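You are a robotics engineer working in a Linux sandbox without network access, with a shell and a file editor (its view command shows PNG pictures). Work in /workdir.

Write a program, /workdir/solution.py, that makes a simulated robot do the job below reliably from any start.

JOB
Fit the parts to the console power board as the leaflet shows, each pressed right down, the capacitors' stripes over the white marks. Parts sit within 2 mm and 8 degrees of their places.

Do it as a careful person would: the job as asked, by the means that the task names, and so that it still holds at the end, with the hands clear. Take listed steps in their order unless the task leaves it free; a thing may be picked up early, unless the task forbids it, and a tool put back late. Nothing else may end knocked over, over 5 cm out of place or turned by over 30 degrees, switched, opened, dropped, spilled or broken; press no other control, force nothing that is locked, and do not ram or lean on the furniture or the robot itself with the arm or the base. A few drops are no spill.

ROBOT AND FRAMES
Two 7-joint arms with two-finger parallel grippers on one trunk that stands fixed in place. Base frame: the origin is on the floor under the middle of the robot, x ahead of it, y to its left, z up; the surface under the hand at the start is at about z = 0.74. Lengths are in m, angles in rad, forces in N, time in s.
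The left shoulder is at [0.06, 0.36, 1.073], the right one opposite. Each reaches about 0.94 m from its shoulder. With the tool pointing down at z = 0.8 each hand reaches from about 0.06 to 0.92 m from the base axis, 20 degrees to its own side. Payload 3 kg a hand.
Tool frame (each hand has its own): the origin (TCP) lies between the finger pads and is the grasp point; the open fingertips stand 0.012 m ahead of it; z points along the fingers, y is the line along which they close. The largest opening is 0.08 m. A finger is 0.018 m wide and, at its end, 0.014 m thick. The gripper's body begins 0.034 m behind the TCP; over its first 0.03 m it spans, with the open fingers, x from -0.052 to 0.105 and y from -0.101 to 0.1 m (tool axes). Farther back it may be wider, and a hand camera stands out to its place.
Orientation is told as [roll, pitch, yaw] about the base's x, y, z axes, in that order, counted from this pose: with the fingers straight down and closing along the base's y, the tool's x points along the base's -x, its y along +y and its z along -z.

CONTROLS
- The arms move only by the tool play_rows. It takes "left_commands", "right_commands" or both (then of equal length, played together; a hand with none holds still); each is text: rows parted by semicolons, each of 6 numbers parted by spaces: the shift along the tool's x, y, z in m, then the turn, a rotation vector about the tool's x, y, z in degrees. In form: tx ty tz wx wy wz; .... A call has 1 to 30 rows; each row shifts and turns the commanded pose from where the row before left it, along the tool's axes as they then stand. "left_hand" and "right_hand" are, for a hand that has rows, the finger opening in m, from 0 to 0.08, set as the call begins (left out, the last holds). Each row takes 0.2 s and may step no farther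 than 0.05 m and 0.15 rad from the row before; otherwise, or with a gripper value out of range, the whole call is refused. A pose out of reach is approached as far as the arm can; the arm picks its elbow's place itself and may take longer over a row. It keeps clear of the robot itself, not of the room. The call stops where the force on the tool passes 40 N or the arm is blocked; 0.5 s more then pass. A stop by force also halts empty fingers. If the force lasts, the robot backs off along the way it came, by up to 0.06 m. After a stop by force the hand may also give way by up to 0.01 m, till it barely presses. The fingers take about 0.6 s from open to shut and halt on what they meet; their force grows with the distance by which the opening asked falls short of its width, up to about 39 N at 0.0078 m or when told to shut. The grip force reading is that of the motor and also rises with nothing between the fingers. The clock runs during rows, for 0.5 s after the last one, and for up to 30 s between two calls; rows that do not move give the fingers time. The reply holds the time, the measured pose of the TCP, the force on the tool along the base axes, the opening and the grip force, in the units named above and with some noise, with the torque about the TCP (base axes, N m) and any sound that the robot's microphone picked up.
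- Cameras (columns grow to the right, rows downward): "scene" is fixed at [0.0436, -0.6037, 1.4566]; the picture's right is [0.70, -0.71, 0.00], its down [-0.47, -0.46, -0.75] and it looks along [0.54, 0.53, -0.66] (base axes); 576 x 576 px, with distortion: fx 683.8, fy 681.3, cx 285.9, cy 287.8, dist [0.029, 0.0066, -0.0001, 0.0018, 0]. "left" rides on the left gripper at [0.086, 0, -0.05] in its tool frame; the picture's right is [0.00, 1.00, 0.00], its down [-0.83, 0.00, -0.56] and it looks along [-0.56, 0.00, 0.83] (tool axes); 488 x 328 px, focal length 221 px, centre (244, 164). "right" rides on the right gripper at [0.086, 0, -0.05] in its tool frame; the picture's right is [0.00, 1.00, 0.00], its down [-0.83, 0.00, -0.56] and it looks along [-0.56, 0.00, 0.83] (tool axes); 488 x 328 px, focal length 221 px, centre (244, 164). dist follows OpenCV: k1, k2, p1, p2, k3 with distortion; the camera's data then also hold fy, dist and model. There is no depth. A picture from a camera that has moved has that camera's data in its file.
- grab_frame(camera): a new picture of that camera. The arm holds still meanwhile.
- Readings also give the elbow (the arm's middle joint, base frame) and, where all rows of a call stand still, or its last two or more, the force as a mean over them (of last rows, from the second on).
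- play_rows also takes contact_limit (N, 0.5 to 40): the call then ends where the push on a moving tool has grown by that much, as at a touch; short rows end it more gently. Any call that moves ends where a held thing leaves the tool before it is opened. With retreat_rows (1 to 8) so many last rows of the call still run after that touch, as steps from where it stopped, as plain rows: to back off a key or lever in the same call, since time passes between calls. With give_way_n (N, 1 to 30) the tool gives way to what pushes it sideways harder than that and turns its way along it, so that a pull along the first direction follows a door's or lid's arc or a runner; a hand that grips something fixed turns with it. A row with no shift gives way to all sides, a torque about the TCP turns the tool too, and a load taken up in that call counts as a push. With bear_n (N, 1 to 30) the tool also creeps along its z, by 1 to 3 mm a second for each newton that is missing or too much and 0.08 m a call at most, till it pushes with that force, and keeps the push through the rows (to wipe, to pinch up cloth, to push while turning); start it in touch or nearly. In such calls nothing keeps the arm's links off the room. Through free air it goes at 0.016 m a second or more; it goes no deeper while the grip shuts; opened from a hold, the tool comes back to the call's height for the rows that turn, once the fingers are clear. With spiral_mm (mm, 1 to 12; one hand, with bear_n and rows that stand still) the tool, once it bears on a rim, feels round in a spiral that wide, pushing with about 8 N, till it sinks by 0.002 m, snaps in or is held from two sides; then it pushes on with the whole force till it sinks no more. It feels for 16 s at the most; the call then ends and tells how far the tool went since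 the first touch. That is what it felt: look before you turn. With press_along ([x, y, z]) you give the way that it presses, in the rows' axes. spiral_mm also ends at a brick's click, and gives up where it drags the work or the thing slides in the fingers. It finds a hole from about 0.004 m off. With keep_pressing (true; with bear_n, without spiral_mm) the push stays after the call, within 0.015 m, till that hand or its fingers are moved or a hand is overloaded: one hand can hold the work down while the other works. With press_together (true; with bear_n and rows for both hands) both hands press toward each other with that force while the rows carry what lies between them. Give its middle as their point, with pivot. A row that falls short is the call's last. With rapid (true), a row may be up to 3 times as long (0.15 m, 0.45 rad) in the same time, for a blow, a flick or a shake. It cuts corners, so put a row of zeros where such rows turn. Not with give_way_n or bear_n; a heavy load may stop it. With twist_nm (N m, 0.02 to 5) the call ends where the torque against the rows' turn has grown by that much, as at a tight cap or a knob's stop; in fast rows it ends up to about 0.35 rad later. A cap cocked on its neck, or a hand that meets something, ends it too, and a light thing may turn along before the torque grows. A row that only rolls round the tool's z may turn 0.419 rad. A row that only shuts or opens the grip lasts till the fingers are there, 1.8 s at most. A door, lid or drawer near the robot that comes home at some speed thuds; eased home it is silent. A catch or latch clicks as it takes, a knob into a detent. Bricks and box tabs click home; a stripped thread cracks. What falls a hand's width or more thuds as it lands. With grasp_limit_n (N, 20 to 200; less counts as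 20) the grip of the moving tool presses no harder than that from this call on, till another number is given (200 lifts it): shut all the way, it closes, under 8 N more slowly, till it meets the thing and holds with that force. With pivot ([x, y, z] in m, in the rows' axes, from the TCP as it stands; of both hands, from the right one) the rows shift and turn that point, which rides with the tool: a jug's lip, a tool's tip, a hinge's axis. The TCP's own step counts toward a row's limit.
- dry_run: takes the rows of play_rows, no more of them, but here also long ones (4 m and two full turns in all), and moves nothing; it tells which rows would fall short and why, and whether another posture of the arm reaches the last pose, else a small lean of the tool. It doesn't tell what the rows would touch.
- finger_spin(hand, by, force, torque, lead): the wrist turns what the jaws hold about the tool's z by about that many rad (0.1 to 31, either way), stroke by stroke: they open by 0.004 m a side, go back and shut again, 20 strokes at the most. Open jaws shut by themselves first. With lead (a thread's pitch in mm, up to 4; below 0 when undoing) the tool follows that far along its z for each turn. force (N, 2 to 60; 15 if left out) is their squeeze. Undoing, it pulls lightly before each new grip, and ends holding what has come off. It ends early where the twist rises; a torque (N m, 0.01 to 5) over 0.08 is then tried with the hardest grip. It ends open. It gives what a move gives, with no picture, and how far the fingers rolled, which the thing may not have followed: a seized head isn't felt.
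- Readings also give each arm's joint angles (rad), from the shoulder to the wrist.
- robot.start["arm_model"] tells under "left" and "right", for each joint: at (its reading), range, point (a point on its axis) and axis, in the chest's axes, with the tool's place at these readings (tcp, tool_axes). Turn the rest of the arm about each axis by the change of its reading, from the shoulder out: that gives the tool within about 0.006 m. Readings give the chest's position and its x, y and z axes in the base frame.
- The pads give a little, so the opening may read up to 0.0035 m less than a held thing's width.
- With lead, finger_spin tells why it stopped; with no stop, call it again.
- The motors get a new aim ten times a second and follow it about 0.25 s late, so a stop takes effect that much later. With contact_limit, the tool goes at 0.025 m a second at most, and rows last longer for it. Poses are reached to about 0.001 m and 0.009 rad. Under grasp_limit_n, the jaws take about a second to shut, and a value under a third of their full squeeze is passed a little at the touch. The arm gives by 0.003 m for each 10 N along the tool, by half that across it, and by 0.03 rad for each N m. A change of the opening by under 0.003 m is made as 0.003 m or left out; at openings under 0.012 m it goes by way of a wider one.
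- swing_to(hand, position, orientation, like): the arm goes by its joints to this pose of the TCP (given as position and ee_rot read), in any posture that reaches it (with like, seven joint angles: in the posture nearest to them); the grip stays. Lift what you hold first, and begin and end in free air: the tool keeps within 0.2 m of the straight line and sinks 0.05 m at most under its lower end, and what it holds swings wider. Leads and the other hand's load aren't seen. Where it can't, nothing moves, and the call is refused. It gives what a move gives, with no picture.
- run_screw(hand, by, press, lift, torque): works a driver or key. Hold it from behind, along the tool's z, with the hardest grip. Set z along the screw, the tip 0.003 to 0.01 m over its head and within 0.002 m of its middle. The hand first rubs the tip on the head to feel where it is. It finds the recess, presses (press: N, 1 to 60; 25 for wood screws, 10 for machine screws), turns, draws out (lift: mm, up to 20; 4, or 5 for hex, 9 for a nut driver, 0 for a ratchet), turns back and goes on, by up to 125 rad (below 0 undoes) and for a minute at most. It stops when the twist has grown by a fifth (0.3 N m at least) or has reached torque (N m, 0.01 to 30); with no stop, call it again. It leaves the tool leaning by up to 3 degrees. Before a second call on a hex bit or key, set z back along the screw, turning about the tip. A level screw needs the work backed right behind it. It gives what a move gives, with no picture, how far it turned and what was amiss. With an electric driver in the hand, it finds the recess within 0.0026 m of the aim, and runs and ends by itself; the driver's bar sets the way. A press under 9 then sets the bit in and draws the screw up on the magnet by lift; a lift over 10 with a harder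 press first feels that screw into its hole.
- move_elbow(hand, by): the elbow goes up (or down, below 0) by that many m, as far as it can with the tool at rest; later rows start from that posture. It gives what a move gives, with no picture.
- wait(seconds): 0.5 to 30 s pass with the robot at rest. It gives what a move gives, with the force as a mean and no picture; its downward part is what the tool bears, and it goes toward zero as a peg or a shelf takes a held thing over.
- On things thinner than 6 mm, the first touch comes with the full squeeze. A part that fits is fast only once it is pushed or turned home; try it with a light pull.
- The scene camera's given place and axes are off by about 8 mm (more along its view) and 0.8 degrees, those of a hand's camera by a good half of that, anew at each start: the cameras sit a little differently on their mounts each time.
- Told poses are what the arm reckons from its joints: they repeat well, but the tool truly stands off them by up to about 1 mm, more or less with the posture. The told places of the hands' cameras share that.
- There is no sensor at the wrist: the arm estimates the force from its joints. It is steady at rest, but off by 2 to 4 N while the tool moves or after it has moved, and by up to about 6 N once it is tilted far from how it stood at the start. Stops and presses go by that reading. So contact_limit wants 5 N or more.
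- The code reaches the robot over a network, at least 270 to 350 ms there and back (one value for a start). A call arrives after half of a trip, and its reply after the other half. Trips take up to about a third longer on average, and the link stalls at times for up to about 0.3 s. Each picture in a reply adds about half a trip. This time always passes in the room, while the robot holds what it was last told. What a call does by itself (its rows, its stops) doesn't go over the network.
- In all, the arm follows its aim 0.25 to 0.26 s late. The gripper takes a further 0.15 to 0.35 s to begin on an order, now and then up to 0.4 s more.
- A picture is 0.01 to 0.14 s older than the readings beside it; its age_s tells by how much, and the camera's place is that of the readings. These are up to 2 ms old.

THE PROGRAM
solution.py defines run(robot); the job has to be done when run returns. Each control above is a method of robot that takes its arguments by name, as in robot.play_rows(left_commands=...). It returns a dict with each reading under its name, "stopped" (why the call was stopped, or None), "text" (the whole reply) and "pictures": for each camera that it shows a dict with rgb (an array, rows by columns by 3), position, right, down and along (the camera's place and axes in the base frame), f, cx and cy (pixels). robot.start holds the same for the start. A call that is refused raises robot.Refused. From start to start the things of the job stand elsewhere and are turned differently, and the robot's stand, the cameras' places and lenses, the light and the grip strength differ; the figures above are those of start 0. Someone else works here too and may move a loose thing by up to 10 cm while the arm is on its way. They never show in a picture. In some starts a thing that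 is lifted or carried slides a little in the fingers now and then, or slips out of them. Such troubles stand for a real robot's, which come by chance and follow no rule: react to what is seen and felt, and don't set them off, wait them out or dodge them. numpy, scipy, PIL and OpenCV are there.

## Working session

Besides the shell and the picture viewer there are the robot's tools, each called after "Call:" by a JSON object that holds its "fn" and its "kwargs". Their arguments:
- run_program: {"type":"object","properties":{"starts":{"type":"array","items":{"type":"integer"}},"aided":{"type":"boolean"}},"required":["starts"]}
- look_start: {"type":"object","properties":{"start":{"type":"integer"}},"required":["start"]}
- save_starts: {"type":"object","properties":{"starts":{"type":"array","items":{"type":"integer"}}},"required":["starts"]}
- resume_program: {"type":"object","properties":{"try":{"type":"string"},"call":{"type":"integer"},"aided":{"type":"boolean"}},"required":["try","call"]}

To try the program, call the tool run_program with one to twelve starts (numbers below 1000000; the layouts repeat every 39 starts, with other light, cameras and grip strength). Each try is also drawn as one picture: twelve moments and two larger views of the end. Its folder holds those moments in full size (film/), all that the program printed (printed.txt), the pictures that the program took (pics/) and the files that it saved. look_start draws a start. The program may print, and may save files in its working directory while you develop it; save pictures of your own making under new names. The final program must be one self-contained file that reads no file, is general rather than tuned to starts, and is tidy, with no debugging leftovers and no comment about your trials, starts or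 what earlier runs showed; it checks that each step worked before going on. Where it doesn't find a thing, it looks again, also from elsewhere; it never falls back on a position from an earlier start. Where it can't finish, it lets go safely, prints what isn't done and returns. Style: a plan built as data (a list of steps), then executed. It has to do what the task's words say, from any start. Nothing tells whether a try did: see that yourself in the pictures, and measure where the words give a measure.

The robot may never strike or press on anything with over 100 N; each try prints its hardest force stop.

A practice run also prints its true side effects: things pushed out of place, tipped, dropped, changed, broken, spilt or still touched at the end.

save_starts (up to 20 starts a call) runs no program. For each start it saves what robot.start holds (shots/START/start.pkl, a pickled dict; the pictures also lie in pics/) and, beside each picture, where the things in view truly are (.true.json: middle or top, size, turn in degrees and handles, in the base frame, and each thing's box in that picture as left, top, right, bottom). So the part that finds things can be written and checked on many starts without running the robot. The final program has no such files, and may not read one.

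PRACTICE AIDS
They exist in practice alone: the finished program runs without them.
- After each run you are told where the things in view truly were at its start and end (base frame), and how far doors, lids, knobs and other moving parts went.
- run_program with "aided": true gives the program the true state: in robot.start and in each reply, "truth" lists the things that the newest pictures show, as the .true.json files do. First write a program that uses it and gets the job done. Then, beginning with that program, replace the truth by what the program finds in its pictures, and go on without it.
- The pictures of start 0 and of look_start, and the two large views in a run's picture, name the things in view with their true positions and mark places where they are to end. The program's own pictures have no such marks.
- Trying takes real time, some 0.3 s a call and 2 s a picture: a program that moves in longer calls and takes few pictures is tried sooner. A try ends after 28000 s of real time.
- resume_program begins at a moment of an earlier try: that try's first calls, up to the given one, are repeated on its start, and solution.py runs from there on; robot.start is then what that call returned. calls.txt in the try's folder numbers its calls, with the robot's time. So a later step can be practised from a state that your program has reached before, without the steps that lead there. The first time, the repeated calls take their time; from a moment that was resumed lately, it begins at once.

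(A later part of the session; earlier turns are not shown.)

```bash
cd /workdir && cat src/75_grasps.py src/80_work.py src/99_run.py
```

```text
# ---------------------------------------------------------------------------- choosing grasps

TIP = 12 * MM
NARROWEST = 13 * MM                         # the gripper takes a detour to any opening below this
PICK_PLAYS = ((7 * MM, 0.0), (5 * MM, 0.15), (3 * MM, 0.5), (2 * MM, 1.2))    # room beside each finger, and its cost
SEAT_PLAYS = ((5 * MM, 0.0), (3.5 * MM, 0.15), (2.2 * MM, 0.5))
SET_DOWN_COST = 2.5
PUSHING_TIPS = ((0.0, (-14.4, 14.4)), (OPEN, (40, 54.4)), (OPEN, (-54.4, -40)))    # both shut, or either one
APPROACH = 45 * MM                          # the last, straight stretch of the way to a grasp


@dataclass(eq=False)
class Grasp:
    """A way to hold a part: the tool's pose in the part's frame."""
    pose: np.ndarray
    width: float
    hold: float                 # from 0 to 1, how much of the pads bears on the part
    cost: float = 0.0
    opening: float = OPEN       # before it is taken, or after it is let go
    rough: bool = False         # it is only good for moving the part to a free place


class Flat:
    """A pair of opposite sides of a part: a frame midway between them, whose y is the closing direction."""

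    def __init__(self, extents, rotation, cost=0.0):
        self.half = extents.reach(rotation.T)[0]
        self.frame = pose(extents.centres[0], rotation)
        self.width = round(2 * self.half[1], 4)
        self.cost = cost

    def grasps(self, directions, points):
        """Grasps with the fingers at these angles from straight down the part, and these grasp points (x, z)."""
        poses = np.array([pose((x, 0, z), turn(Y, angle) @ FINGERS_DOWN) for angle, (x, z) in zip(directions, points)])
        return [Grasp(self.frame @ T, self.width, hold, self.cost) for T, hold in zip(poses, self.hold(poses))]

    def hold(self, poses):
        """How well pads at these poses in this frame cover the sides, if they come down a little amiss."""
        steps = (np.arange(12) + 0.5) / 6 - 1
        points = np.array([(x, 0, z) for x in steps * self.half[0] for z in steps * self.half[2]])
        x, _, z = np.moveaxis((points - poses[:, None, :3, 3]) @ poses[:, :3, :3], -1, 0) / MM
        inside = np.clip(np.minimum(6.5 - np.abs(x), np.minimum(9.5 - z, z + 6)) / 2 + 0.5, 0, 1)
        area = 4 * self.half[0] * self.half[2] / MM ** 2
        return np.minimum(inside.mean(1) * area / min(110, 0.42 * area), 1)


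def side_flat(kind, angle):
    rotation = turn(Z, angle)
    if kind.round:
        return Flat(solid(1, kind.size[0] / 2, (1, kind.size[2])).at(pose(rotation=rotation)), rotation)
    extents = solid(*kind.flats[round(angle / 90 + 1) % 2])
    return Flat(extents, rotation, 0.4 * (extents.reach(rotation.T)[0, 0] < 4 * MM))


def side_flats(kind):
    return [side_flat(kind, angle) for angle in range(0, 360, 15 if kind.round else 90)]


@cache
def top_grasps(name):
    """Grasps from the top of a part, upright or leaning a little."""
    grasps = []
    for flat in side_flats(KINDS[name]):
        for lean in (0, 20, -20):
            back = turn(Y, lean)[[0, 2], 2]
            points = [(0, flat.half[2] - cover * MM + 3 * MM) + 9 * MM * back for cover in np.arange(4.5, 19.1, 1.5)]
            for grasp in flat.grasps([lean] * len(points), points):
                grasp.cost += 2.5 * (1 - grasp.hold) + 3 * (grasp.hold < 0.35) + 0.05 * abs(lean) + 4 * grasp.pose[2, 3]
                grasps += [grasp] if grasp.hold > 0.15 else []
    return grasps


def table_grasps(part, shallow=False):
    """Grasps that come down on a part as it lies; `shallow` ones take it with the very tips of the fingers."""
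    kind, down = KINDS[part.name], -part.pose[2, :3]
    flats = side_flats(kind)
    if kind.round and abs(down[2]) < 0.9:
        rolls = (0, 6, -6, 12, -12) if shallow else (0, 10, -10)
        flats = [side_flat(kind, np.degrees(np.arctan2(down[1], down[0])) + roll + half) for roll in rolls for half in (0, 180)]
    grasps = []
    for flat in flats:
        x, y, z = down @ flat.frame[:3, :3]
        if abs(y) > 0.5:
            continue
        plumb = np.degrees(np.arctan2(-x, -z))
        square = 90 * round(plumb / 90)
        across, along = (flat.half[[0, 2]] if square % 180 == 0 else flat.half[[2, 0]])
        sideways, back = turn(Y, square)[[0, 2]][:, [0, 2]].T
        beyond = across + (1 if shallow else 4) * MM
        offsets = np.arange(-beyond, beyond + 0.1 * MM, 1.5 * MM) if square % 180 else np.arange(-2, 3) * 3 * MM
        if kind.round and square % 180 == 0:
            offsets = [0.0]
        if along < 2 * MM:
            depths = np.array([4.5, 3.5, 2.5, 1.5, 0.5, -0.5, -1.5] if shallow else [8, 6, 4.5, 3]) * MM
        else:
            depths = np.array([7, 6, 5, 4, 3, 2] if shallow else [17, 14, 12, 10.5, 9, 7.5, 6, 4.5, 3.5]) * MM
            depths = depths[depths < max(2 * along, 9 * MM)] - along
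        for lean in (0, 12, -12, 24, -24, 36, -36):
            if abs(square + lean - plumb) > 40:
                continue
            shaft = 9 * MM * turn(Y, square + lean)[[0, 2], 2]
            choices = list(itertools.product(offsets, depths))
            points = [offset * sideways + (3 * MM - depth) * back + shaft for offset, depth in choices]
            for grasp, (offset, depth) in zip(flat.grasps([square + lean] * len(points), points), choices):
                grasp.cost += (1.2 * (1 - grasp.hold) + 0.012 * abs(lean) + 0.008 * abs(square + lean - plumb) + 2 * abs(y)
                               + (0 if square % 180 else 60 * abs(offset)))
                grasp.cost += shallow * (2 + 300 * (depths[0] - depth) + 150 * max(0.0, abs(offset) - across + 6 * MM))
                grasps += [grasp] if shallow or grasp.hold > 0.22 else []
    return grasps


def rough_grasps(part):
    """Grasps from any side, askew or end to end, which count on the pads to turn the part square."""
    body, grasps = part_solids(part.name).at(part.pose), []
    for yaw, pitch, roll in itertools.product(range(0, 360, 15), (0, 15, -15, 30, -30), (0, 12, -12)):
        rotation = pointing(yaw, pitch) @ turn(X, roll)
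        x, y, z = np.abs(rotation[:, 1] @ part.pose[:3, :3])
        askew = np.degrees(np.arccos(min(1.0, max(np.hypot(x, y) if KINDS[part.name].round else max(x, y), z))))
        low, high = body.extent(rotation[:, 1])
        midway = (low + high) / 2 - rotation[:, 1] @ part.middle
        for aside, back in itertools.product(np.array([0, 4, -4]) * MM, np.array([4, 6.5, 9, 10.5, 12]) * MM):
            T = inverse(part.pose) @ pose(part.middle + rotation @ (aside, midway, -back), rotation)
            cost = 0.04 * askew + 0.012 * abs(pitch) + 0.03 * abs(roll) + 120 * abs(aside) + 150 * back + 0.5 * z
            grasps += [Grasp(T, round(high - low, 3), 0.0, cost, rough=True)] if askew < 32 else []
    return grasps


def with_room(grasps, part_pose, obstacles, plays, margin=1.4 * MM):
    """Those grasps for which the hand has room at a pose of the part, each with the opening that there is room for."""
    kept = []
    for width in {grasp.width for grasp in grasps}:
        group = [grasp for grasp in grasps if grasp.width == width]
        poses = part_pose @ np.array([grasp.pose for grasp in group])
        body = gaps(HAND_BODY, poses, obstacles, 10 * MM)
        left = np.flatnonzero(body > margin + 2.6 * MM)
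        for play, cost in plays:
            opening = max(width + 2 * play, NARROWEST)
            fingers = finger_solids(opening, width, max(0.5 * play - 1.5 * MM, 0.0))
            free = gaps(fingers, poses[left], obstacles, 2 * MM) > margin
            kept += [replace(group[i], cost=group[i].cost + cost + 80 * (10 * MM - body[i]), opening=opening) for i in left[free]]
            left = left[~free]
    return sorted(kept, key=lambda grasp: grasp.cost)


def within_reach(arm, grasps, part_pose):
    """The grasps that an arm can reach, and leave upward, with the strain added to their cost."""
    strains, kept = {}, []
    for grasp in grasps:
        T = part_pose @ grasp.pose
        key = tuple(np.round(T[:3, :3], 2).ravel())
        if key not in strains:
            strains[key] = max(arm.strain_at(shifted(T, lift * Z)) for lift in (-5 * MM, 0.06)) + 0.5 * arm.bad_luck(T)
        kept += [replace(grasp, cost=grasp.cost + 1.5 * strains[key])] if np.isfinite(strains[key]) else []
    return sorted(kept, key=lambda grasp: grasp.cost)


def seats(bench, place):
    """The poses in which a part is right on its footprint."""
    halves = (0, 180) if KINDS[PLACES[place][0]].either_way else (0,)
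    return [bench.seat(place) @ pose(rotation=turn(Z, half)) for half in halves]


def seatings(bench, arm, place, grasps, margin=1.4 * MM):
    """The ways in which an arm can set a part on its footprint with these grasps: (grasp, seat), best first."""
    upright = [grasp for grasp in grasps if grasp.pose[2, 2] < -0.87 + 30 * (1.4 * MM - margin)]
    obstacles = bench.obstacles(*bench.candidates(PLACES[place][0]))
    ways = [(grasp, seat) for seat in seats(bench, place)
            for grasp in within_reach(arm, with_room(upright, seat, obstacles, SEAT_PLAYS, margin), seat)]
    return sorted(ways, key=lambda way: way[0].cost)


def best_pair(giving, taking, margin):
    """The cheapest grasps of two hands on one part that leave each other room: (cost, giving, taking)."""
    best = (np.inf, None, None)
    giving = [grasp for grasp in giving if grasp.pose[2, 2] > -0.5 and abs(grasp.pose[2, 1]) < 0.5]
    for width in {grasp.width for grasp in giving}:
        group = [grasp for grasp in giving if grasp.width == width]
        poses, costs = np.array([grasp.pose for grasp in group]), np.array([grasp.cost for grasp in group])
        fingers = finger_solids(max(width + 7 * MM, NARROWEST), width)
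        for second in taking:
            left = np.flatnonzero(costs + second.cost < best[0])
            opening = max(second.width + 8 * MM, NARROWEST)
            other = finger_solids(opening, second.width).at(second.pose)
            left = left[gaps(fingers[[0, 3]], poses[left], other[[0, 3]], 2 * margin) > margin][:60]
            other += HAND_BODY.at(second.pose)
            left = left[gaps(fingers, poses[left], other, 2 * margin) > margin]
            left = left[gaps(HAND_BODY, poses[left], other, 3 * margin) > 2 * margin]
            if len(left):
                best = (costs[left[0]] + second.cost, group[left[0]], replace(second, opening=opening))
    return best


def push_headings(part):
    """The headings in which a part may be shoved, each with its cost: a can goes best along its axis."""
    x, y, _ = [axis for axis in part.pose[:3, :3].T if abs(axis[2]) < 0.75][-1]
    rolls = KINDS[part.name].round and abs(part.pose[2, 2]) < 0.75
    costs = (0, 3, 4, 3) if rolls else (0, 1, 0, 1)
    return sorted(((np.degrees(np.arctan2(y, x)) + 45 * i, costs[i % 4]) for i in range(8)), key=lambda way: way[1])


def pushers(part, heading, opening, sides):
    """Tool poses that put a fingertip, which spans these sides, just behind a part; and their costs."""
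    direction, across = turn(Z, heading)[:, :2].T
    body = part_solids(part.name).at(part.pose)
    (floor, top), rear = body.extent(Z), body.extent(direction)[0]
    heights = [height for height in floor + np.array([2, 7, 11.5, 13]) * MM if height < top - 2.5 * MM]
    poses, costs = [], []
    for quarter, lean, roll in itertools.product(range(0, 360, 90), (0, -15, -30, 15, 30), (0, 15, -15)):
        rotation = turn(across, lean) @ turn(direction, roll) @ pointing(heading + quarter)
        tip = solid(8.8, sides, (8, 12)).at(pose(rotation=rotation))
        for height, aside in itertools.product(heights, np.array([0, 3.5, -3.5, 6.5, -6.5]) * MM):
            poses.append(pose(direction * (rear - 4 * MM - tip.extent(direction)[1]) + Z * (height - tip.extent(Z)[0])
                              + across * (across @ (part.middle - tip.centres[0]) + aside), rotation))
            costs.append(0.02 * abs(lean) + 0.03 * abs(roll) + 150 * abs(aside) + 60 * (height - floor) + 4 * opening)
    free = gaps(HAND_BODY + finger_solids(opening), poses, body, 3 * MM) > 1.5 * MM
    return np.array(poses)[free], np.array(costs)[free]


class Planner:
    """Chooses the hand and the grasp with which to take a part for one footprint."""

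    def __init__(self, bench, arms, place, detour):
        self.bench, self.arms, self.place = bench, arms, place
        self.name = PLACES[place][0]
        self.detour = detour                # the cost of laying the part down and taking it anew
        self.finals = {arm.hand: [grasp for grasp, _ in seatings(bench, arm, place, top_grasps(self.name))] for arm in arms}

    def choose(self, part):
        """The cheapest way to begin: (cost, arm, grasp); the cost is infinite if the part cannot be taken."""
        obstacles = self.bench.obstacles(part)
        best = self.best_of(with_room(table_grasps(part), part.pose, obstacles, PICK_PLAYS), part)
        if best[0] > self.detour + 2:
            tight = with_room(table_grasps(part, True), part.pose, obstacles, PICK_PLAYS, 0.0)
            best = min(best, self.best_of(tight, part), key=lambda option: option[0])
        return best

    def snatch(self, part):
        """The best rough grasp, for a part that lies too awkwardly for a proper one: (cost, arm, grasp)."""
        cost, *way = self.best_of(with_room(rough_grasps(part), part.pose, self.bench.obstacles(part), PICK_PLAYS), part)
        return cost + 3, *way

    def best_of(self, roomy, part):
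        for T in inverse(part.pose) @ np.reshape(self.bench.fumbles, (-1, 4, 4)):
            alike = [distance(T, grasp.pose) < 15 * MM and abs(T[:3, 1] @ grasp.pose[:3, 1]) > 0.94 for grasp in roomy]
            roomy = [replace(grasp, cost=grasp.cost + 0.6 * failed) for grasp, failed in zip(roomy, alike)]
        options = [(np.inf, None, None)]
        for arm in self.arms:
            grasps = within_reach(arm, roomy, part.pose)
            options += [(self.detour + grasp.cost, arm, grasp) for grasp in grasps[:1]]
            if not grasps or grasps[0].rough:
                continue
            keen = [replace(grasp, cost=grasp.cost + 1.3 * (1 - grasp.hold) + 2.5 * np.hypot(*grasp.pose[:2, 2]))
                    for grasp in grasps]
            for direct, _ in seatings(self.bench, arm, self.place, keen)[:1]:
                options.append((direct.cost, arm, next(grasp for grasp in grasps if grasp.pose is direct.pose)))
            cost, giving, _ = best_pair(grasps, self.finals[OTHER[arm.hand]], 2.6 * MM)
            options.append((cost, arm, giving))
        return min(options, key=lambda option: option[0])

    def push(self, part):
        """The best way to shove a part to where it can be taken: (cost, arm, tool pose, opening, shift)."""
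        obstacles, body = self.bench.obstacles(part), part_solids(part.name)
        floor, raised = body.at(part.pose).extent(Z)[0], shifted(part.pose, 2 * MM * Z)
        tightest = min(0.0, gaps(body, raised, obstacles)[0]) - 1 * MM
< truncated lines 266-282 >
...ng, shift), key=lambda option: option[0])
                            break
        return best

    def cost_after(self, part, shift):
        """What it would cost to take a part that has been pushed so far and has come to lie level."""
        home, level = part.pose, shifted(levelled(part), shift)
        drop = part_solids(part.name).at(level).extent(Z)[0] - min(self.bench.levels(part.middle + shift, 1 * MM))
        part.pose = shifted(level, -drop * Z) if angle_between(home, level) > 8 else shifted(home, shift)
        cost = self.choose(part)[0]
        part.pose = home
        return cost


def handling_spots(bench, name):
    """Points of the mat over which to handle a part, with their costs; what can roll is safest among the pads."""
    rolls = name == "disc varistor" or KINDS[name].round
    spots = [((0.0, -0.06), 1.0 if rolls else 0.0)]
    spots += [((u, v), cost) for u in (-0.185, 0.185) for v, cost in ((0.04, 0.25 - 0.25 * rolls), (-0.02, 0.3))]
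    points = [(apply(bench.tray, (*spot, 0)), cost) for spot, cost in spots]
    return sorted(((point, cost + abs(point[1])) for point, cost in points), key=lambda item: item[1])


def meeting_pose(bench, giver, giving, taker, taking):
    """A pose of a part in the air at which two arms can hold it with these grasps, or None."""
    inward, outward = giving.pose[:3, 2], taking.pose[:3, 2]
    across, down = outward - inward, outward + inward
    ups = [-down] if np.linalg.norm(down) > 0.7 else [turn(across / np.linalg.norm(across), angle) @ taking.pose[:3, 0]
                                                      for angle in range(0, 360, 45)]
    tilts = sorted(itertools.product((0, 20, -20), (0, -25, 15), (0, 25, -25)), key=lambda tilt: np.abs(tilt).sum())
    heights = np.array([0.07, 0.085, 0.10, 0.12, 0.15, 0.18])
    stops = [(arm, grasp.pose @ pose(-back * Z)) for arm, grasp in ((giver, giving), (taker, taking)) for back in (0, APPROACH)]
    hands = (HAND_BODY + finger_solids(taking.opening)).at([stop for _, stop in stops])
    obstacles, best = bench.obstacles(), (np.inf, None)
    for (spot, risk), (roll, pitch, swing), up in itertools.product(handling_spots(bench, giver.load.name), tilts, ups):
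        penalty = risk + 0.004 * (abs(roll) + abs(pitch) + abs(swing))
        if penalty >= best[0]:
            continue
        rotation = turn(Z, swing) @ turn(Y, pitch) @ turn(X, roll) @ frame(giver.side * Y, Z) @ frame(across, up).T
        poses = [pose(spot + height * Z - rotation @ taking.pose[:3, 3], rotation) for height in heights]
        wrists = heights - heights[0] - spot[2] + min(apply(poses[0] @ stop, -0.21 * Z)[2] for _, stop in stops)
        costs = penalty + 7 * (heights - heights[0]) + 3 * np.maximum(0.0, 0.23 - wrists)
        costs[(wrists < 0.17) | (gaps(hands, poses, obstacles) < 15 * MM)] = np.inf
        cost, T = costs.min(), poses[np.argmin(costs)]
        for arm, stop in stops:
            cost += 0.5 * arm.strain_at(T @ stop) + 0.2 * arm.bad_luck(T @ stop) if cost < best[0] else np.inf
        best = min(best, (cost, T), key=lambda option: option[0])
    return best[1]


def resting_pitches(load):
    """Pitches of the tool at which a held part would rest on the table: on its side, or on pins that stand wide."""
    axis = load.pose[:3, 2]
    if abs(axis[1]) > 0.7:
        return [0.0]
    sides = [sign * np.cross(Y, axis) for sign in (1, -1)]
    sides += [-axis] if np.ptp(KINDS[load.name].pins, axis=0).min() > 12 else []
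    return sorted((np.degrees(np.arctan2(-x, z)) for x, _, z in sides if z > -0.2), key=abs)

# ----------------------------------------------------------------------- travelling and looking

# Views of the board for calibrating a camera: pitch and yaw of the tool, and distance.
CALIBRATION_VIEWS = ((0, 0, 0.21), (12, 70, 0.17), (5, 0, 0.14), (12, -70, 0.17), (25, 0, 0.19))
# Views that cover the table: camera place beside the tray's middle, pitch of the tool.
SURVEY_VIEWS = {
    "left": ((0.0, 0.0, 12), (-0.17, 0.0, 12), (-0.34, 0.02, 12), (-0.34, -0.13, 25), (-0.17, -0.13, 25)),
    "right": ((0.0, -0.13, 25), (0.17, -0.13, 25), (0.34, -0.13, 25), (0.34, 0.02, 12), (0.17, 0.0, 12)),
}
TABLE_REGION = ((0.0, 0.04), (0.456, 0.22))
FINGER_BIAS = np.array([0.9, 0.0, -0.1]) * MM


class Worker:
    """Moves the hands about the bench without touching anything, and keeps track of what is on it."""

    def __init__(self, robot):
        self.rig = Rig(robot)
        self.arms = list(self.rig.arms.values())
        self.bench = None
        self.errand = None          # the arm that travelled last, and its goal
        self.setbacks = 0           # moves that went wrong on the way to the present footprint

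    def route(self, arm, goal, opening=None):
        """A path to a pose that keeps clear of everything, or None."""
        start, body, other = arm.aim, arm.solids(), self.rig.other(arm)
        if opening is not None:
            body += finger_solids(max(opening, arm.opening), min(opening, arm.opening))
        groups = [other.solids().at(other.tool)] + ([self.bench.obstacles()] if self.bench else [])
        rooms = [np.clip(gaps(body, [start, goal], group).min() - 1 * MM, -5 * MM, 20 * MM) for group in groups]
        detours = [()]
        if self.bench:
            table, front = self.bench.tray[2, 3], self.bench.tray[0, 3] - 0.03
            for height in (table + 0.10, table + 0.17):
                up, down = (shifted(T, max(0.0, height - T[2, 3]) * Z) for T in (start, goal))
                back, forth = (shifted(T, min(0.0, front - T[0, 3]) * X) for T in (up, down))
                detours += [(down,), (up,), (up, down), (up, forth, down), (up, back, down), (up, back, forth, down)]
            out, lead = (T @ pose(-0.07 * Z) for T in (start, goal))
            hub = pose((max(0.5, front), 0.2 * arm.side, table + 0.22), pointing())
            detours += [(out,), (lead,), (out, lead), (hub,), (hub, lead), (out, hub), (out, hub, lead), (up, hub, down)]
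        tried = set()
        for share, corners in itertools.product((1.0, 0.4), detours):
            path, joints, last = [], arm.joints, start
            for corner in (*corners, goal):
                if distance(last, corner) < 1e-6 and angle_between(last, corner) < 0.01:
                    continue
                plain = [(0, yaw_change(last, corner), joints)] if share < 1 else []
                for _, yaw, joints in arm.ways_round(joints, last, corner) or plain:
                    fine = sweep(last, corner, yaw, 0.012, 6)
                    if all(gaps(body, fine, group).min() >= min(room, share * room) for group, room in zip(groups, rooms)):
                        path += [*sweep(last, corner, yaw), corner]
                        last = corner
                        break
                else:
                    break
            else:
                path = path[:-1] or [goal]
                outline = np.round(path, 3).tobytes()
                if outline not in tried and self.rig.can_follow(arm, path):
                    return path
                tried.add(outline)
        return None

    def go(self, arm, goal, opening=None):
        """Travel to a pose in free air; the other hand, if empty, first gets out of the way."""
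        other = self.rig.other(arm)
        if not other.load and (other.side * (other.tool[1, 3] - goal[1, 3]) < 0.36 or other.side * other.tool[1, 3] < 0.2):
            self.park(other)
        if abs(arm.joints[2]) > (1.5 if arm.load else 1.1):
            self.park(arm)
        self.travel(arm, goal, opening)

    def park(self, arm):
        if distance(arm.tool, arm.park) > 0.02:
            self.travel(arm, arm.park, None if arm.load else OPEN)
        self.rig.unwind(arm)

    def travel(self, arm, goal, opening=None):
        self.errand = arm, goal
        path = self.route(arm, goal, opening)
        if path is None:
            raise Trouble(f"no clear way for the {arm.hand} hand")
        self.rig.move(arm, path, opening)

    def recover(self):
        """Get both hands up into free air."""
        for arm in self.arms:
            if self.bench and gaps(arm.solids(), arm.tool, self.bench.obstacles())[0] < 10 * MM:
                with suppress(Trouble):
                    self.rig.play(arm, straight(arm.aim, shifted(arm.aim, 0.05 * Z), 0.01))

    def look_from(self, arm, goal):
        """A picture from a pose, or None if the hand cannot get there."""
        if np.isinf(arm.strain_at(goal)):
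            return None
        if self.bench and gaps(arm.solids() + finger_solids(OPEN), goal, self.bench.obstacles())[0] < 12 * MM:
            return None
        load = arm.load
        try:
            self.go(arm, goal, None if load else OPEN)
        except Trouble as trouble:
            trace("  no view:", trouble)  # DBG
            if arm.load is not load:
                raise
            self.recover()
            return None
        return self.rig.look(arm)

    def look_around(self, arm, point, yaw, distances, count=2):
        """Pictures of a point from different sides, as near to either side of this yaw as there is room."""
        views, sights = [], []
        first = 1 if nearest_turn(yaw_and_lean(arm.aim)[0], yaw) > yaw else -1
        offsets = (55, -55, 30, -30, 90, -90, 0, 130, -130, 180)
        viewers = [arm] if arm.load else [arm, self.rig.other(arm)]
        for apart, viewer, away, aside, offset in itertools.product((27, 15), viewers, distances, (0, 0.4, -0.4), offsets):
            rotation = pointing(yaw + first * offset + 17 * (self.setbacks % 4))
            goal = viewpoint(point + aside * away * rotation[:, 1], away, rotation)
            sight = apply(goal, CAMERA_PLACE) - point
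            sight /= np.linalg.norm(sight)
            if len(views) == count or len(sights) == count + 3:
                break
            if all(sight @ taken < np.cos(np.radians(apart)) for taken in sights) and (view := self.look_from(viewer, goal)):
                views += self.bench.best_views([self.bench.backdrop(view)], point)
                sights.append(sight)
        return views

    def survey(self, arm, yaw=0):
        """Pictures of this arm's half of the table."""
        views = [self.look_from(arm, viewpoint(apply(self.bench.tray, (u, v, 0.25)), 0, pointing(yaw, pitch)))
                 for u, v, pitch in SURVEY_VIEWS[arm.hand]]
        return [view for view in views if view]

    def find_board(self):
        """Search for the board, from one place after another."""
        for x, y in ((0.42, 0.0), (0.36, -0.2), (0.36, 0.2), (0.46, 0.0)):
            arm = self.rig.arms["left" if y >= 0 else "right"]
            view = self.look_from(arm, pose((x, y, 1.0), pointing()))
            if view:
                board, score = search_board(view, 0.765)
                if score > 0.35 and (sighting := sight_board(view, board)):
                    position, x_axis = sighting[2][:3, 3], sighting[2][:3, 0]
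                    return pose((*position[:2], board[2, 3]), frame(Z, x_axis))
        raise Trouble("the board is nowhere to be seen")

    def get_bearings(self):
        """Find the board, calibrate the cameras on it and map the table."""
        for arm in self.arms:
            self.rig.move(arm, straight(arm.aim, shifted(arm.aim, (min(0.0, 0.45 - arm.aim[0, 3]), 0, 0.02))))
        self.bench = Bench(self.find_board())
        board = self.bench.board
        close, wide = [], []
        for arm in self.arms:
            close += [self.look_from(arm, viewpoint(apply(board, (0, -0.01, 0)), away, pointing(yaw, pitch)))
                      for pitch, yaw, away in CALIBRATION_VIEWS]
            wide += self.survey(arm)
        self.take_stock([view for view in close if view], wide)

    def take_stock(self, close, wide):
        board = self.bench.board
        sightings = [(view, *sighting[:2]) for view in close + wide[::3] if (sighting := sight_board(view, board))]
        for arm in self.arms:
            if sum(view.hand == arm.hand for view, _, _ in sightings) < 2:
                raise Trouble(f"the {arm.hand} camera did not make out the board")
            arm.card = mat_colour([view for view in close + wide if view.hand == arm.hand])
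            _state["cards"][arm.hand] = arm.card  # DBG
        for view in close + wide:
            view.colours = balanced(view.rgb, self.rig.arms[view.hand].card, True)
        fingers, told = {}, {arm.hand: arm.eye for arm in self.arms}
        for _ in range(2):
            board, eyes, offsets = calibrate(sightings, board, told, fingers)
            fingers = fingers or {hand: grasp_point([view for view in close if view.hand == hand], eyes[hand]) for hand in HANDS}
        for arm in self.arms:
            arm.eye, arm.offset = eyes[arm.hand], offsets[arm.hand]
            arm.tool = arm.aim = shifted(arm.tool, arm.offset)
        for view in close + wide:
            view.tool = shifted(view.tool, offsets[view.hand])
            view.camera = view.tool @ eyes[view.hand]
            view.hidden = finger_nearness(view, view.tool, view.opening)
        trace("board", board[:3, 3] * 1e3, np.degrees(to_vector(board)[3:]), len(sightings), [(to_vector(inverse(told[h]) @ eyes[h]) * 1e3, offsets[h] * 1e3) for h in HANDS])  # DBG
        self.bench = Bench(pose(board[:3, 3], frame(Z, board[:3, 0])))
        self.bench.locate_tray(wide)
        self.bench.locate_leaflet(wide)
        trace("tray", to_vector(inverse(board) @ self.bench.tray) * 1e3, "leaflet", to_vector(inverse(board) @ self.bench.leaflet) * 1e3)  # DBG
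        self.bench.discover([self.bench.backdrop(view) for view in close + wide], *TABLE_REGION)


def grasp_point(views, eye):
    """Where a hand's fingers show its grasp point to be, in the frame of its camera."""
    seen = []
    for view in views:
        bare = replace(view, camera=eye, hidden=np.zeros_like(view.hidden))
        T, _ = fit_shape(finger_shape(view.opening), np.eye(4), [bare], (3, 3, 3, 0.01, 0.01, 0.01), stages=(2, 2, 1, 1, 0, 0))
        seen.append(apply(inverse(eye) @ T, -FINGER_BIAS))
    return np.median(seen, 0)


# ----------------------------------------------------------------------------------- the plan

PLAN = [
    ("get_bearings",),
    ("fit", "J2"), ("fit", "J1"),
    ("fit", "C1"), ("fit", "RV1"),
    ("fit", "D1"),
    ("fit", "L1"),
    ("fit", "T1"),
    ("fit", "C5"), ("fit", "C4"), ("fit", "C6"),
    ("fit", "Q1"),
    ("fit", "C2"), ("fit", "C3"),
    ("stand_clear",),
]


def run(robot):
    fitter = Fitter(robot)
    try:
        for skill, *arguments in PLAN:
            getattr(fitter, skill)(*arguments)
    except Trouble as trouble:
        left = [place for skill, *places in PLAN for place in places if not fitter.bench or place not in fitter.bench.fitted]
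        print(f"Stopped, as {trouble}. Not fitted: {', '.join(left) or 'nothing'}.")
        with suppress(Trouble):
            fitter.stand_clear()
        trace("GAVE UP", trouble)  # DBG
```

```bash
cd /workdir && cat src/70_bench.py
```

```text
# ---------------------------------------------------------------------------------- the bench

PAD_BOXES = [((x - width / 2, x + width / 2), (y - depth / 2, y + depth / 2), (0, 9)) for (x, y), (width, depth) in PADS]
MAT_BOX, TICKET_BOX = (330, 150, (-8, 0)), ((-319, -241), (143, 148), (0, 47))
TRAY_SOLIDS = sum((solid(*sides) for sides in PAD_BOXES + [MAT_BOX, TICKET_BOX]), solid(900, (-178, 600), (-40, -8)))
TRAY_SHAPE = Shape([face for sides in PAD_BOXES for face in box(*sides, "pad")] + box(*MAT_BOX, "pad", top="mat")
                   + box(*TICKET_BOX, "other") + box((-462, 500), (-173, 330), (-9, -8), "table"))
BOARD_SOLIDS = solid(119, 69, (-18, 1))
BOARD_SHAPE = Shape(box(112, 63, (-1, 0), "board") + box(121, 71, (-18, -8), "other") + box(116, 66, (-8, -1), "other"))
LEAFLET_LEAN = pose(rotation=turn(X, -20))
LEAFLET_SOLIDS = (solid(210, (0, 6), (0, 282)).at(LEAFLET_LEAN) + solid(210, (0, 193), (0, 8))
                  + solid(210, (-30, 0), (0, 282)).at(pose(193 * MM * Y, turn(X, 20))))
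SURE = 40.0                     # the lead from which it is clear which way round a part is
LEAFLET_SHAPE = Shape(prism(0, [(-3, 0), (195, 0), (96, 268)], -212, 212, "other"))


@dataclass(eq=False)
class Part:
    """A part: its kind, and its pose in the frame of the base or of the tool that holds it."""
    name: str
    pose: np.ndarray
    gain: float = 0.0           # the area (mm2) that it explains in a picture
    share: float = 0.0          # the same as a share of its outline
    ripple: float = 0.0         # the share of its outline in which the pictures show a fine pattern
    merit: float = 0.0          # the gain over all pictures, the pins counting fourfold
    end_lead: float = 0.0       # by how much all pictures so far favour it over itself upside down
    spin_lead: float = 0.0      # and over itself turned about its own axis
    planted: bool = False       # it stands with its pins in the holes of a pad

    @property
    def middle(self):
        return apply(self.pose, KINDS[self.name].middle)

    @property
    def credible(self):
        kind = KINDS[self.name]
        return self.gain > 15 and (self.share + self.ripple > 0.45 if kind.ribbed else self.share > 0.45 * kind.distinct)

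    @property
    def standing(self):
        """How it compares with other explanations of the same spot; a part is likely to stand on its own pad."""
        return 1.3 * self.gain + 10 if self.planted else self.gain


def fitted_part(part, views, **options):
    """The part at the pose near its present one that fits the pictures best."""
    kind = KINDS[part.name]
    T, areas = fit_shape(kind.shape, part.pose, views, **options)
    gain, cover, ripple = areas.sum(0)
    pins = sum(sign * compare(piece, T, view, steps=False, whole=kind.shape)[0][0]
               for sign, piece in ((1, kind.shape), (-1, kind.body)) for view in views)
    return replace(part, pose=T, gain=gain / max(1, np.count_nonzero(areas[:, 1])), share=gain / max(cover, 1.0),
                   ripple=ripple / max(cover, 1.0), merit=gain + 3 * pins)


def refined(part, views, **options):
    return fitted_part(part, views, stages=(1, 0.5, 0, 0, 0), **options)


def best_turned(part, rotations, views, **options):
    """The part that fits the pictures best after one of these turns about its middle, told in its own axes."""
    kind = KINDS[part.name]
    poses = [part.pose @ pose(kind.middle - rotation @ kind.middle, rotation) for rotation in rotations]
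    if len(poses) > 2:
        poses.sort(key=lambda T: -sum(compare(kind.shape, T, view, 0.7, False)[0][0] for view in views))
    return max((refined(replace(part, pose=T), views, **options) for T in poses[:2]), key=lambda rival: rival.merit)


def best_lying(part, views):
    """The part as it is, or laid level on one of its sides and turned by quarters, as fits the pictures best."""
    kind = KINDS[part.name]
    if kind.round:
        return best_turned(part, [turn(part.pose[2, :3], angle) for angle in range(0, 360, 90)], views)
    level = levelled(part)
    up = level[2, :3]
    spins = [R for R in Rotation.create_group("O").as_matrix() if any(up @ R @ rest[2] > 0.9 for rest in resting_turns(kind))]
    rivals = [fitted_part(Part(part.name, level @ pose(kind.middle - R @ kind.middle, R)), views, stages=(1,)) for R in spins]
    rivals.sort(key=lambda rival: -rival.merit)
    return max((refined(rival, views) for rival in [part, *rivals[:3]]), key=lambda rival: rival.merit)


def levelled(part):
    """The pose of a part when it is tipped about its middle on to the nearest of its sides."""
    up = part.pose[2, :3]
    side = part.pose[:3, np.argmax(np.abs(up))] * np.sign(up[np.argmax(np.abs(up))])
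    tip = Rotation.align_vectors([Z], [side])[0].as_matrix()
    return pose(part.middle - tip @ part.middle, tip) @ part.pose


def best_spun(part, views, **options):
    """The part as it is, or turned about its own axis if the views make up for its lead."""
    kind = KINDS[part.name]
    if kind.either_way:
        return replace(part, spin_lead=np.inf)
    if kind.round:
        part = best_turned(part, [turn(Z, angle) for angle in range(-30, 31, 10)], views, **options)
    rival = best_turned(part, [turn(Z, angle) for angle in (range(60, 301, 15) if kind.round else [180])], views, **options)
    lead = part.merit - rival.merit + min(part.spin_lead, 2 * SURE)
    trace("    spin", round(part.merit), round(rival.merit), round(angle_between(part.pose, rival.pose)), "had", round(min(999, part.spin_lead)), "now", round(lead))  # DBG
    return replace(part if lead > 0 else rival, spin_lead=abs(lead))


def best_way_round(part, views, **options):
    """The part as it is, or turned in one of the ways that look nearly alike if the views make up for its leads."""
    part = best_spun(part, views, **options)
    flips = [turn(Z, angle) @ turn(X, 180) for angle in range(0, 360, 20 if KINDS[part.name].round else 180)]
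    rival = best_turned(part, flips, views, **options)
    lead = part.merit - rival.merit + min(part.end_lead, 2 * SURE)
    trace("    ends", round(part.merit), round(rival.merit), "had", round(min(999, part.end_lead)), "now", round(lead))  # DBG
    if lead > 0:
        return replace(part, end_lead=lead)
    return best_spun(replace(rival, end_lead=-lead, spin_lead=0.0), views, **options)


def align(guess, inner, outer, views, images, reach, swing=4.0):
    """The pose on the table at which the images are highest at `inner` points and lowest at `outer` ones."""
    for step, shift, twist, spin in ((6 * MM, reach, 2.0, swing), (2 * MM, 6 * MM, 0.8, 1.6), (0.7 * MM, 1.4 * MM, 0.25, 0.5)):
        shifts, yaws = (np.arange(-round(limit / unit), round(limit / unit) + 1) * unit
                        for limit, unit in ((shift, step), (spin, twist)))
        poses = guess @ np.array([pose((x, y, 0), turn(Z, yaw)) for yaw in yaws for x in shifts for y in shifts])
        scores = np.zeros(len(poses))
        for batch in np.array_split(np.arange(len(poses)), len(yaws)):
            sides = [points @ poses[batch, :3, :3].transpose(0, 2, 1) + poses[batch, None, :3, 3] for points in (inner, outer)]
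            for view, image in zip(views, images):
                (high, seen), (low, also_seen) = (view.sample(image, points) for points in sides)
                scores[batch] += np.sum(np.tanh(high - low) * (seen & also_seen), 1)
        guess = poses[np.argmax(scores)]
    return guess


class Bench:
    """What is known of the things on the table."""

    def __init__(self, board):
        self.board = board
        self.tray = board @ pose((0, -40 * MM, -BOARD_HEIGHT))
        self.leaflet = board @ pose((0, 118.5 * MM, -BOARD_HEIGHT - MAT_THICKNESS))
        self.leaflet_found = False
        self.loose = []
        self.fitted = []
        self.fumbles = []           # poses of the tool at which it failed to take a part
        self.refuted = []           # kinds and points of parts that a closer look did not bear out

    def seat(self, place):
        """The pose of the part that belongs on a footprint."""
        return self.board @ pose((*np.array(PLACES[place][1]) * MM, 0))

    def fixtures(self):
        shifts = [0.0] if self.leaflet_found else [-0.12, 0.12]
        solids = (TRAY_SOLIDS.at(self.tray) + BOARD_SOLIDS.at(self.board)
                  + LEAFLET_SOLIDS.at([self.leaflet @ pose(shift * X) for shift in shifts]))
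        for place in self.fitted:
            solids += part_solids(PLACES[place][0], False).at(self.seat(place))
        return solids

    def obstacles(self, *but):
        return sum((part_solids(part.name).at(part.pose) for part in self.loose if part not in but), self.fixtures())

    def locate_tray(self, views):
        """The tray, by its dark pads on the green mat."""
        sides = np.array([(1, 0), (-1, 0), (0, 1), (0, -1)])
        inner, outer = (np.array([[*np.add(middle, side * (np.array(size) / 2 + margin)), height]
                                  for middle, size in PADS for side in sides]) * MM
                        for margin, height in ((-2, 9), (2, 0)))
        images = [-2.5 * blurred(view.colours[..., 1], 1.2) for view in views]
        self.tray = align(self.tray, inner, outer, views, images, 0.05)

    def locate_leaflet(self, views):
        """The leaflet, by its white margin."""
        inner, outer = (apply(LEAFLET_LEAN, np.array(
            [(side * (210 + margin), 0, height) for side in (-1, 1) for height in range(10, 150, 12)]
            + [(along, 0, 2 - margin) for along in range(-200, 201, 25)]) * MM) for margin in (-4, 4))
        images = [6 * np.log(blurred(view.rgb[..., 0] + np.float32(20), 0.8)) for view in views]
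        self.leaflet = align(self.leaflet, inner, outer, views, images, 0.11)
        self.leaflet_found = True

    def locate_board(self, views):
        """The board, by the edge of its deep green."""
        edge = [((x, side * 63), (0, side)) for x in range(-100, 101, 10) for side in (1, -1)]
        edge += [((side * 112, y), (side, 0)) for y in range(-50, 51, 6) for side in (1, -1)]
        inner, outer = (np.array([[*np.add(point, np.multiply(out, margin)), 0] for point, out in edge]) * MM
                        for margin in (-3, 3))
        images = [blurred(3 * np.log((view.colours[..., 1] + 0.1) / (view.colours[..., 0] + 0.1)), 1.0) for view in views]
        self.board = align(self.board, inner, outer, views, images, 0.11, 20)

    def track_board(self, view):
        """Follow the board, which gives a little to every press, by the free footprints in a view.

        Returns False if footprints should show there and none does."""
        marks, expected = [], 0
        for place in PLACES.keys() - self.fitted:
            centre = np.array(PLACES[place][1]) * MM
            half = (np.array(KINDS[PLACES[place][0]].size[:2]) / 2 + 3) * MM
            grid = [[*(centre + half * share), 0] for share in itertools.product((-0.7, 0, 0.7), repeat=2)]
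            away = np.linalg.norm(self.seat(place)[:3, 3] - view.camera[:3, 3])
            if away < 0.22 and view.sample(view.ground, apply(self.board, grid))[1].sum() >= 5:
                offset, score = match_print(view, self.board, centre, half, 8 * MM, 0.35 * MM)
                expected += 1
                marks += [(*centre, *offset, 0.25 * MM * (away / 0.12) ** 2)] if score > 0.55 else []
                trace("      mark", place, offset * 1e3, round(score, 2), round(away, 2))  # DBG
        if not marks or len(marks) < expected / 3:
            return not expected
        x, y, dx, dy, spread = np.transpose(sorted(marks))

        def errors(v):
            return np.r_[(v[0] - v[2] * y - dx) / spread, (v[1] + v[2] * x - dy) / spread, v / (4 * MM, 4 * MM, 0.01)]

        u, v, angle = least_squares(errors, [np.median(dx), np.median(dy), 0], loss="soft_l1", x_scale=(MM, MM, 0.01)).x
        self.board = self.board @ pose((u, v, 0), turn(Z, np.degrees(angle)))
        trace("  board moved", np.array([u * 1e3, v * 1e3, np.degrees(angle)]), len(marks))  # DBG
        return True

    def backdrop(self, view):
        """Note in a view what it shows where no loose part lies, and what may hide one."""
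        things = [(TRAY_SHAPE, self.tray), (BOARD_SHAPE, self.board), (LEAFLET_SHAPE, self.leaflet)]
        things += [(KINDS[PLACES[place][0]].shape, self.seat(place)) for place in self.fitted]
        window = (0, 0, *view.rgb.shape[1::-1])
        ground, nearest = np.zeros(view.rgb.shape[:2], np.uint8), np.zeros(view.rgb.shape[:2], np.float32)
        for shape, T in things:
            labels, nearness = draw(shape, inverse(view.camera) @ T, view.lens, window)
            codes = np.array([0] + [GROUNDS.index(name if name in GROUNDS else "other") for name in shape.materials], np.uint8)
            ground, nearest = np.where(nearness > nearest, codes[labels], ground), np.maximum(nearness, nearest)
        flat = np.isin(ground, [GROUNDS.index(name) for name in ("table", "mat", "board")])
        view.hidden = np.maximum(view.hidden, np.where(flat, 0, nearest / (1 + 4 * MM * nearest)))
        view.ground = ground.copy()
        view.ground[(ground == GROUNDS.index("board")) & (print_in_view(view, self.board) > 40)] = GROUNDS.index("other")
        for name, width in (("other", 7), ("pad", 3)):
            code = GROUNDS.index(name)
            view.ground[cv2.dilate((ground == code).astype(np.uint8), np.ones((width, width), np.uint8)) > 0] = code
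        return view

    def levels(self, point, reach):
        """The heights of what a part may rest on within reach of a point."""
        spot = apply(inverse(self.tray), point)[:2]
        inside_mat = min(TRAY_HALF - np.abs(spot))
        inside_board = min(BOARD_HALF - np.abs(apply(inverse(self.board), point)[:2]))
        inside_pad = max(min(np.array(size) * MM / 2 - np.abs(spot - np.array(middle) * MM)) for middle, size in PADS)
        choices = ((-MAT_THICKNESS, inside_mat < reach), (0.0, inside_mat > -reach and inside_board < reach),
                   (PAD_HEIGHT, inside_pad > -reach / 2), (BOARD_HEIGHT, inside_board > -reach))
        return [self.tray[2, 3] + height for height, possible in choices if possible]

    def is_safe(self, point, floor):
        """Whether a part that rests at that height can be slid to a point without tipping over an edge."""
        u, v, _ = apply(inverse(self.tray), point)
        inside_mat = min(TRAY_HALF - np.abs([u, v]))
        return abs(u) < 0.42 and -0.135 < v < 0.3 and (inside_mat > 8 * MM or floor < self.tray[2, 3] - 4 * MM)

    def oddities(self, views, centre, half):
        """Points of the table at which the views show something that is not accounted for."""
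        step, heights = 2 * MM, (2 * MM, 9 * MM, 16 * MM)
        plain = [GROUNDS.index(name) for name in ("table", "mat", "pad")]
        total = np.zeros((len(heights), *(np.round(2 * half[::-1] / step).astype(int) + 1), 2), np.float32)
        for view in views:
            smooth = blurred(view.colours, 0.7)
            scores = material_scores(smooth, view.ground == GROUNDS.index("pad"))
            ripple = blurred(np.abs(smooth[..., 1] - blurred(smooth[..., 1], 3)), 1.5)
            table, mat = (cv2.erode((view.ground == GROUNDS.index(name)).astype(np.uint8), np.ones((9, 9), np.uint8))
                          for name in ("table", "mat"))
            odd = np.maximum(scores[..., -1] - mat * scores[..., NAMES.index("mat")], table * np.minimum(4 * ripple, 0.6))
            for part in self.loose:
                labels = draw(KINDS[part.name].shape, inverse(view.camera) @ part.pose, view.lens, (0, 0, *odd.shape[::-1]))[0]
                odd[cv2.dilate(labels, np.ones((7, 7), np.uint8)) > 0] = 0
            usable = np.isin(view.ground, plain) & (view.hidden * (view.camera[2, 3] - self.tray[2, 3] - 0.03) < 1)
            image = np.dstack([odd * usable, usable]).astype(np.float32)
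            total += np.array([view.flat(image, self.tray @ pose(height * Z), centre, half, step) for height in heights])
        level = np.max([blurred(layer[..., 0] / np.maximum(layer[..., 1], 0.9), 2) for layer in total], 0)
        rows, columns = np.nonzero((level == cv2.dilate(level, np.ones((13, 13), np.uint8))) & (level > 0.2))
        order = np.argsort(-level[rows, columns])
        spots = np.column_stack([columns, rows])[order] * step + centre - half
        return apply(self.tray, np.column_stack([spots, np.full(len(spots), 8 * MM)]))

    @staticmethod
    def best_views(views, point, count=4):
        """The nearest views that show a point and the space round it."""
        around = point + 12 * MM * np.array([X, Y, -X, -Y]) + 4 * MM * Z
        good = [view for view in views if view.sample(view.ground, around)[1].sum() >= 3]
        return sorted(good, key=lambda view: np.sum((view.camera[:3, 3] - point) ** 2) / (view.camera[2, 3] - point[2]))[:count]

    def planted(self, names, views, point, reach):
        """The parts, each in its likeliest turn, that could stand with their pins in a pad near a point."""
        parts = []
        for (middle, size), name in itertools.product(PADS, names):
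            kind, top = KINDS[name], self.tray @ pose(np.array([*middle, 9]) * MM)
            yaws = [yaw for yaw in range(0, 180 if kind.either_way else 360, 90)
                    if np.allclose(np.roll(size, yaw // 90), np.add(kind.size[:2], 8), atol=0.5)]
            if yaws and np.linalg.norm((top[:3, 3] - point)[:2]) < reach + 5 * MM:
                on_pad = Shape(kind.faces + box(kind.size[0] / 2 + 4, kind.size[1] / 2 + 4, (-9, 0), "black"))
                poses = [fit_shape(on_pad, top @ pose(rotation=turn(Z, yaw)), views, (3, 3, 0.1, 0.1, 0.1, 0.3),
                                   stages=(1.5, 1, 0.5, 0))[0] for yaw in yaws]
                *rivals, best = sorted((fitted_part(Part(name, T), views, stages=()) for T in poses), key=lambda part: part.merit)
                lead = best.merit - rivals[-1].merit if rivals else np.inf
                parts.append(replace(best, end_lead=np.inf, spin_lead=lead, planted=True))
        return parts

    def identify(self, names, views, point, reach):
        """The kinds and poses of parts that explain the views round a point, the best first."""
        fixed = self.fixtures()
        proposals = [Part(name, T) for _, name, T in propose(names, views, point[:2], reach, self.levels(point, reach))
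                     if gaps(part_solids(name, False), T, fixed)[0] > -7 * MM]
        kinds = list(dict.fromkeys(part.name for part in proposals))
        tries = [part for kind, count in zip(kinds, (3, 2, 2, 1) if len(kinds) > 1 else (5,))
                 for part in [part for part in proposals if part.name == kind][:count]]
        rough = sorted((fitted_part(part, views, stages=(1.5, 1.5, 1, 0.5, 0)) for part in tries), key=lambda part: -part.gain)
        lying = [part for part in (refined(part, views) for part in rough[:2]) if part.credible and self.can_rest(part)]
        planted = [part for part in self.planted(names, views, point, reach) if part.credible]
        return sorted(sorted(lying, key=lambda part: part.gain)[-1:] + planted, key=lambda part: -part.standing)

    def can_rest(self, part):
        """Whether a part lies on the fixed things, neither deep inside them nor in the air."""
        fixed = self.fixtures()
        return (gaps(part_solids(part.name, False), part.pose, fixed)[0] > -5 * MM
                and gaps(part_solids(part.name), part.pose, fixed)[0] < 6 * MM)

    def clashes(self, part):
        """The loose parts that would share their room with this one."""
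        body = part_solids(part.name, False)
        return [other for other in self.loose
                if gaps(body, part.pose, part_solids(other.name, False).at(other.pose))[0] < -4 * MM]

    def admit(self, part):
        """Count a part among the loose ones, unless it is doubtful or another explains its place better."""
        if part.credible and all(part.standing > rival.standing for rival in self.clashes(part)):
            self.loose = [other for other in self.loose if other not in self.clashes(part)] + [part]

    def discover(self, views, centre, half):
        """Add the parts that the views show in a region of the tray's frame and that are not yet known."""
        for spot in self.oddities(views, np.asarray(centre), np.asarray(half)):
            near = self.best_views(views, spot)
            if near and all(np.linalg.norm((part.middle - spot)[:2]) > 16 * MM for part in self.loose):
                for part in self.identify(self.wanted(), near, spot, 12 * MM):
                    trace("  spot", spot * 1e3, len(near), part.name, part.middle * 1e3, round(part.gain), round(part.share, 2), part.planted)  # DBG
                    self.admit(part)

    def comb(self, name, views, centre, half):
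        """Try one kind of part all over a region of the tray's frame, also where it would not stand out."""
        found, pitch = [], 0.06
        counts = np.ceil(2 * np.asarray(half) / pitch)
        for offset in itertools.product(*(np.arange(count) - (count - 1) / 2 for count in counts)):
            spot = apply(self.tray, (*(centre + pitch * np.array(offset)), BOARD_HEIGHT + 8 * MM))
            near = self.best_views(views, spot)
            found += self.identify([name], near, spot, pitch / 2) if len(near) > 1 else []
        found = [part for part in found if not self.clashes(part) and not self.is_refuted(part)]
        trace("  combed", [(part.middle * 1e3, round(part.gain), round(part.share, 2)) for part in found])  # DBG
        if found:
            self.admit(max(found, key=lambda part: part.gain))

    def is_refuted(self, part):
        return any(name == part.name and np.linalg.norm(point - part.middle) < 12 * MM for name, point in self.refuted)

    def review(self, views, target):
        """Check the parts round a target against new, close views; return the target as it now lies, or None."""
        point = target.middle
        self.loose = [part for part in self.loose if part is not target]
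        for part in list(self.loose):
            near = self.best_views(views, part.middle)
            if near and np.linalg.norm(part.middle - point) < 0.08:
                fresh = fitted_part(part, near, stages=(1, 0.5, 0) if len(near) > 1 and not part.planted else ())
                self.loose.remove(part)
                self.loose += [fresh] if fresh.credible or (part.planted and fresh.gain > 0) else []
        near = self.best_views(views, point)
        if len(near) > 1:
            kept = fitted_part(Part(target.name, target.pose), near)
            for part in [kept] * int(self.can_rest(kept)) + self.identify(self.wanted(), near, point, 7 * MM):
                self.admit(part)
        self.discover(views, apply(inverse(self.tray), point)[:2], (0.09, 0.09))
        for part in self.candidates(target.name):
            near = self.best_views(views, part.middle)
            if np.linalg.norm(part.middle - point) < 25 * MM and len(near) > 1:
                self.loose.remove(part)
                if not part.planted:
                    part = best_way_round(best_lying(Part(part.name, part.pose), near), near)
                trace("  review", part.name, part.middle * 1e3, part.pose[2, :3], round(part.gain), round(part.share, 2), part.planted, round(min(part.spin_lead, 999)))  # DBG
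                self.loose.append(part)
                return part
        self.refuted.append((target.name, point))
        return None

    def candidates(self, name):
        """The loose parts of a kind, the most convincing first, and no more than there can be."""
        parts = sorted((part for part in self.loose if part.name == name), key=lambda part: -part.share)
        return parts[:sum(kind == name and place not in self.fitted for place, (kind, _) in PLACES.items())]

    def near(self, point):
        """The loose parts that may keep the fingers from a point, the nearest first."""
        parts = sorted((part for name in self.wanted() for part in self.candidates(name)),
                       key=lambda part: np.linalg.norm(part.middle - point))
        return [part for part in parts if np.linalg.norm(part.middle - point) < 45 * MM and part.middle[2] > point[2] - 5 * MM]

    def wanted(self):
        """The kinds of the parts that are not yet fitted."""
        return list(dict.fromkeys(kind for place, (kind, _) in PLACES.items() if place not in self.fitted))
```

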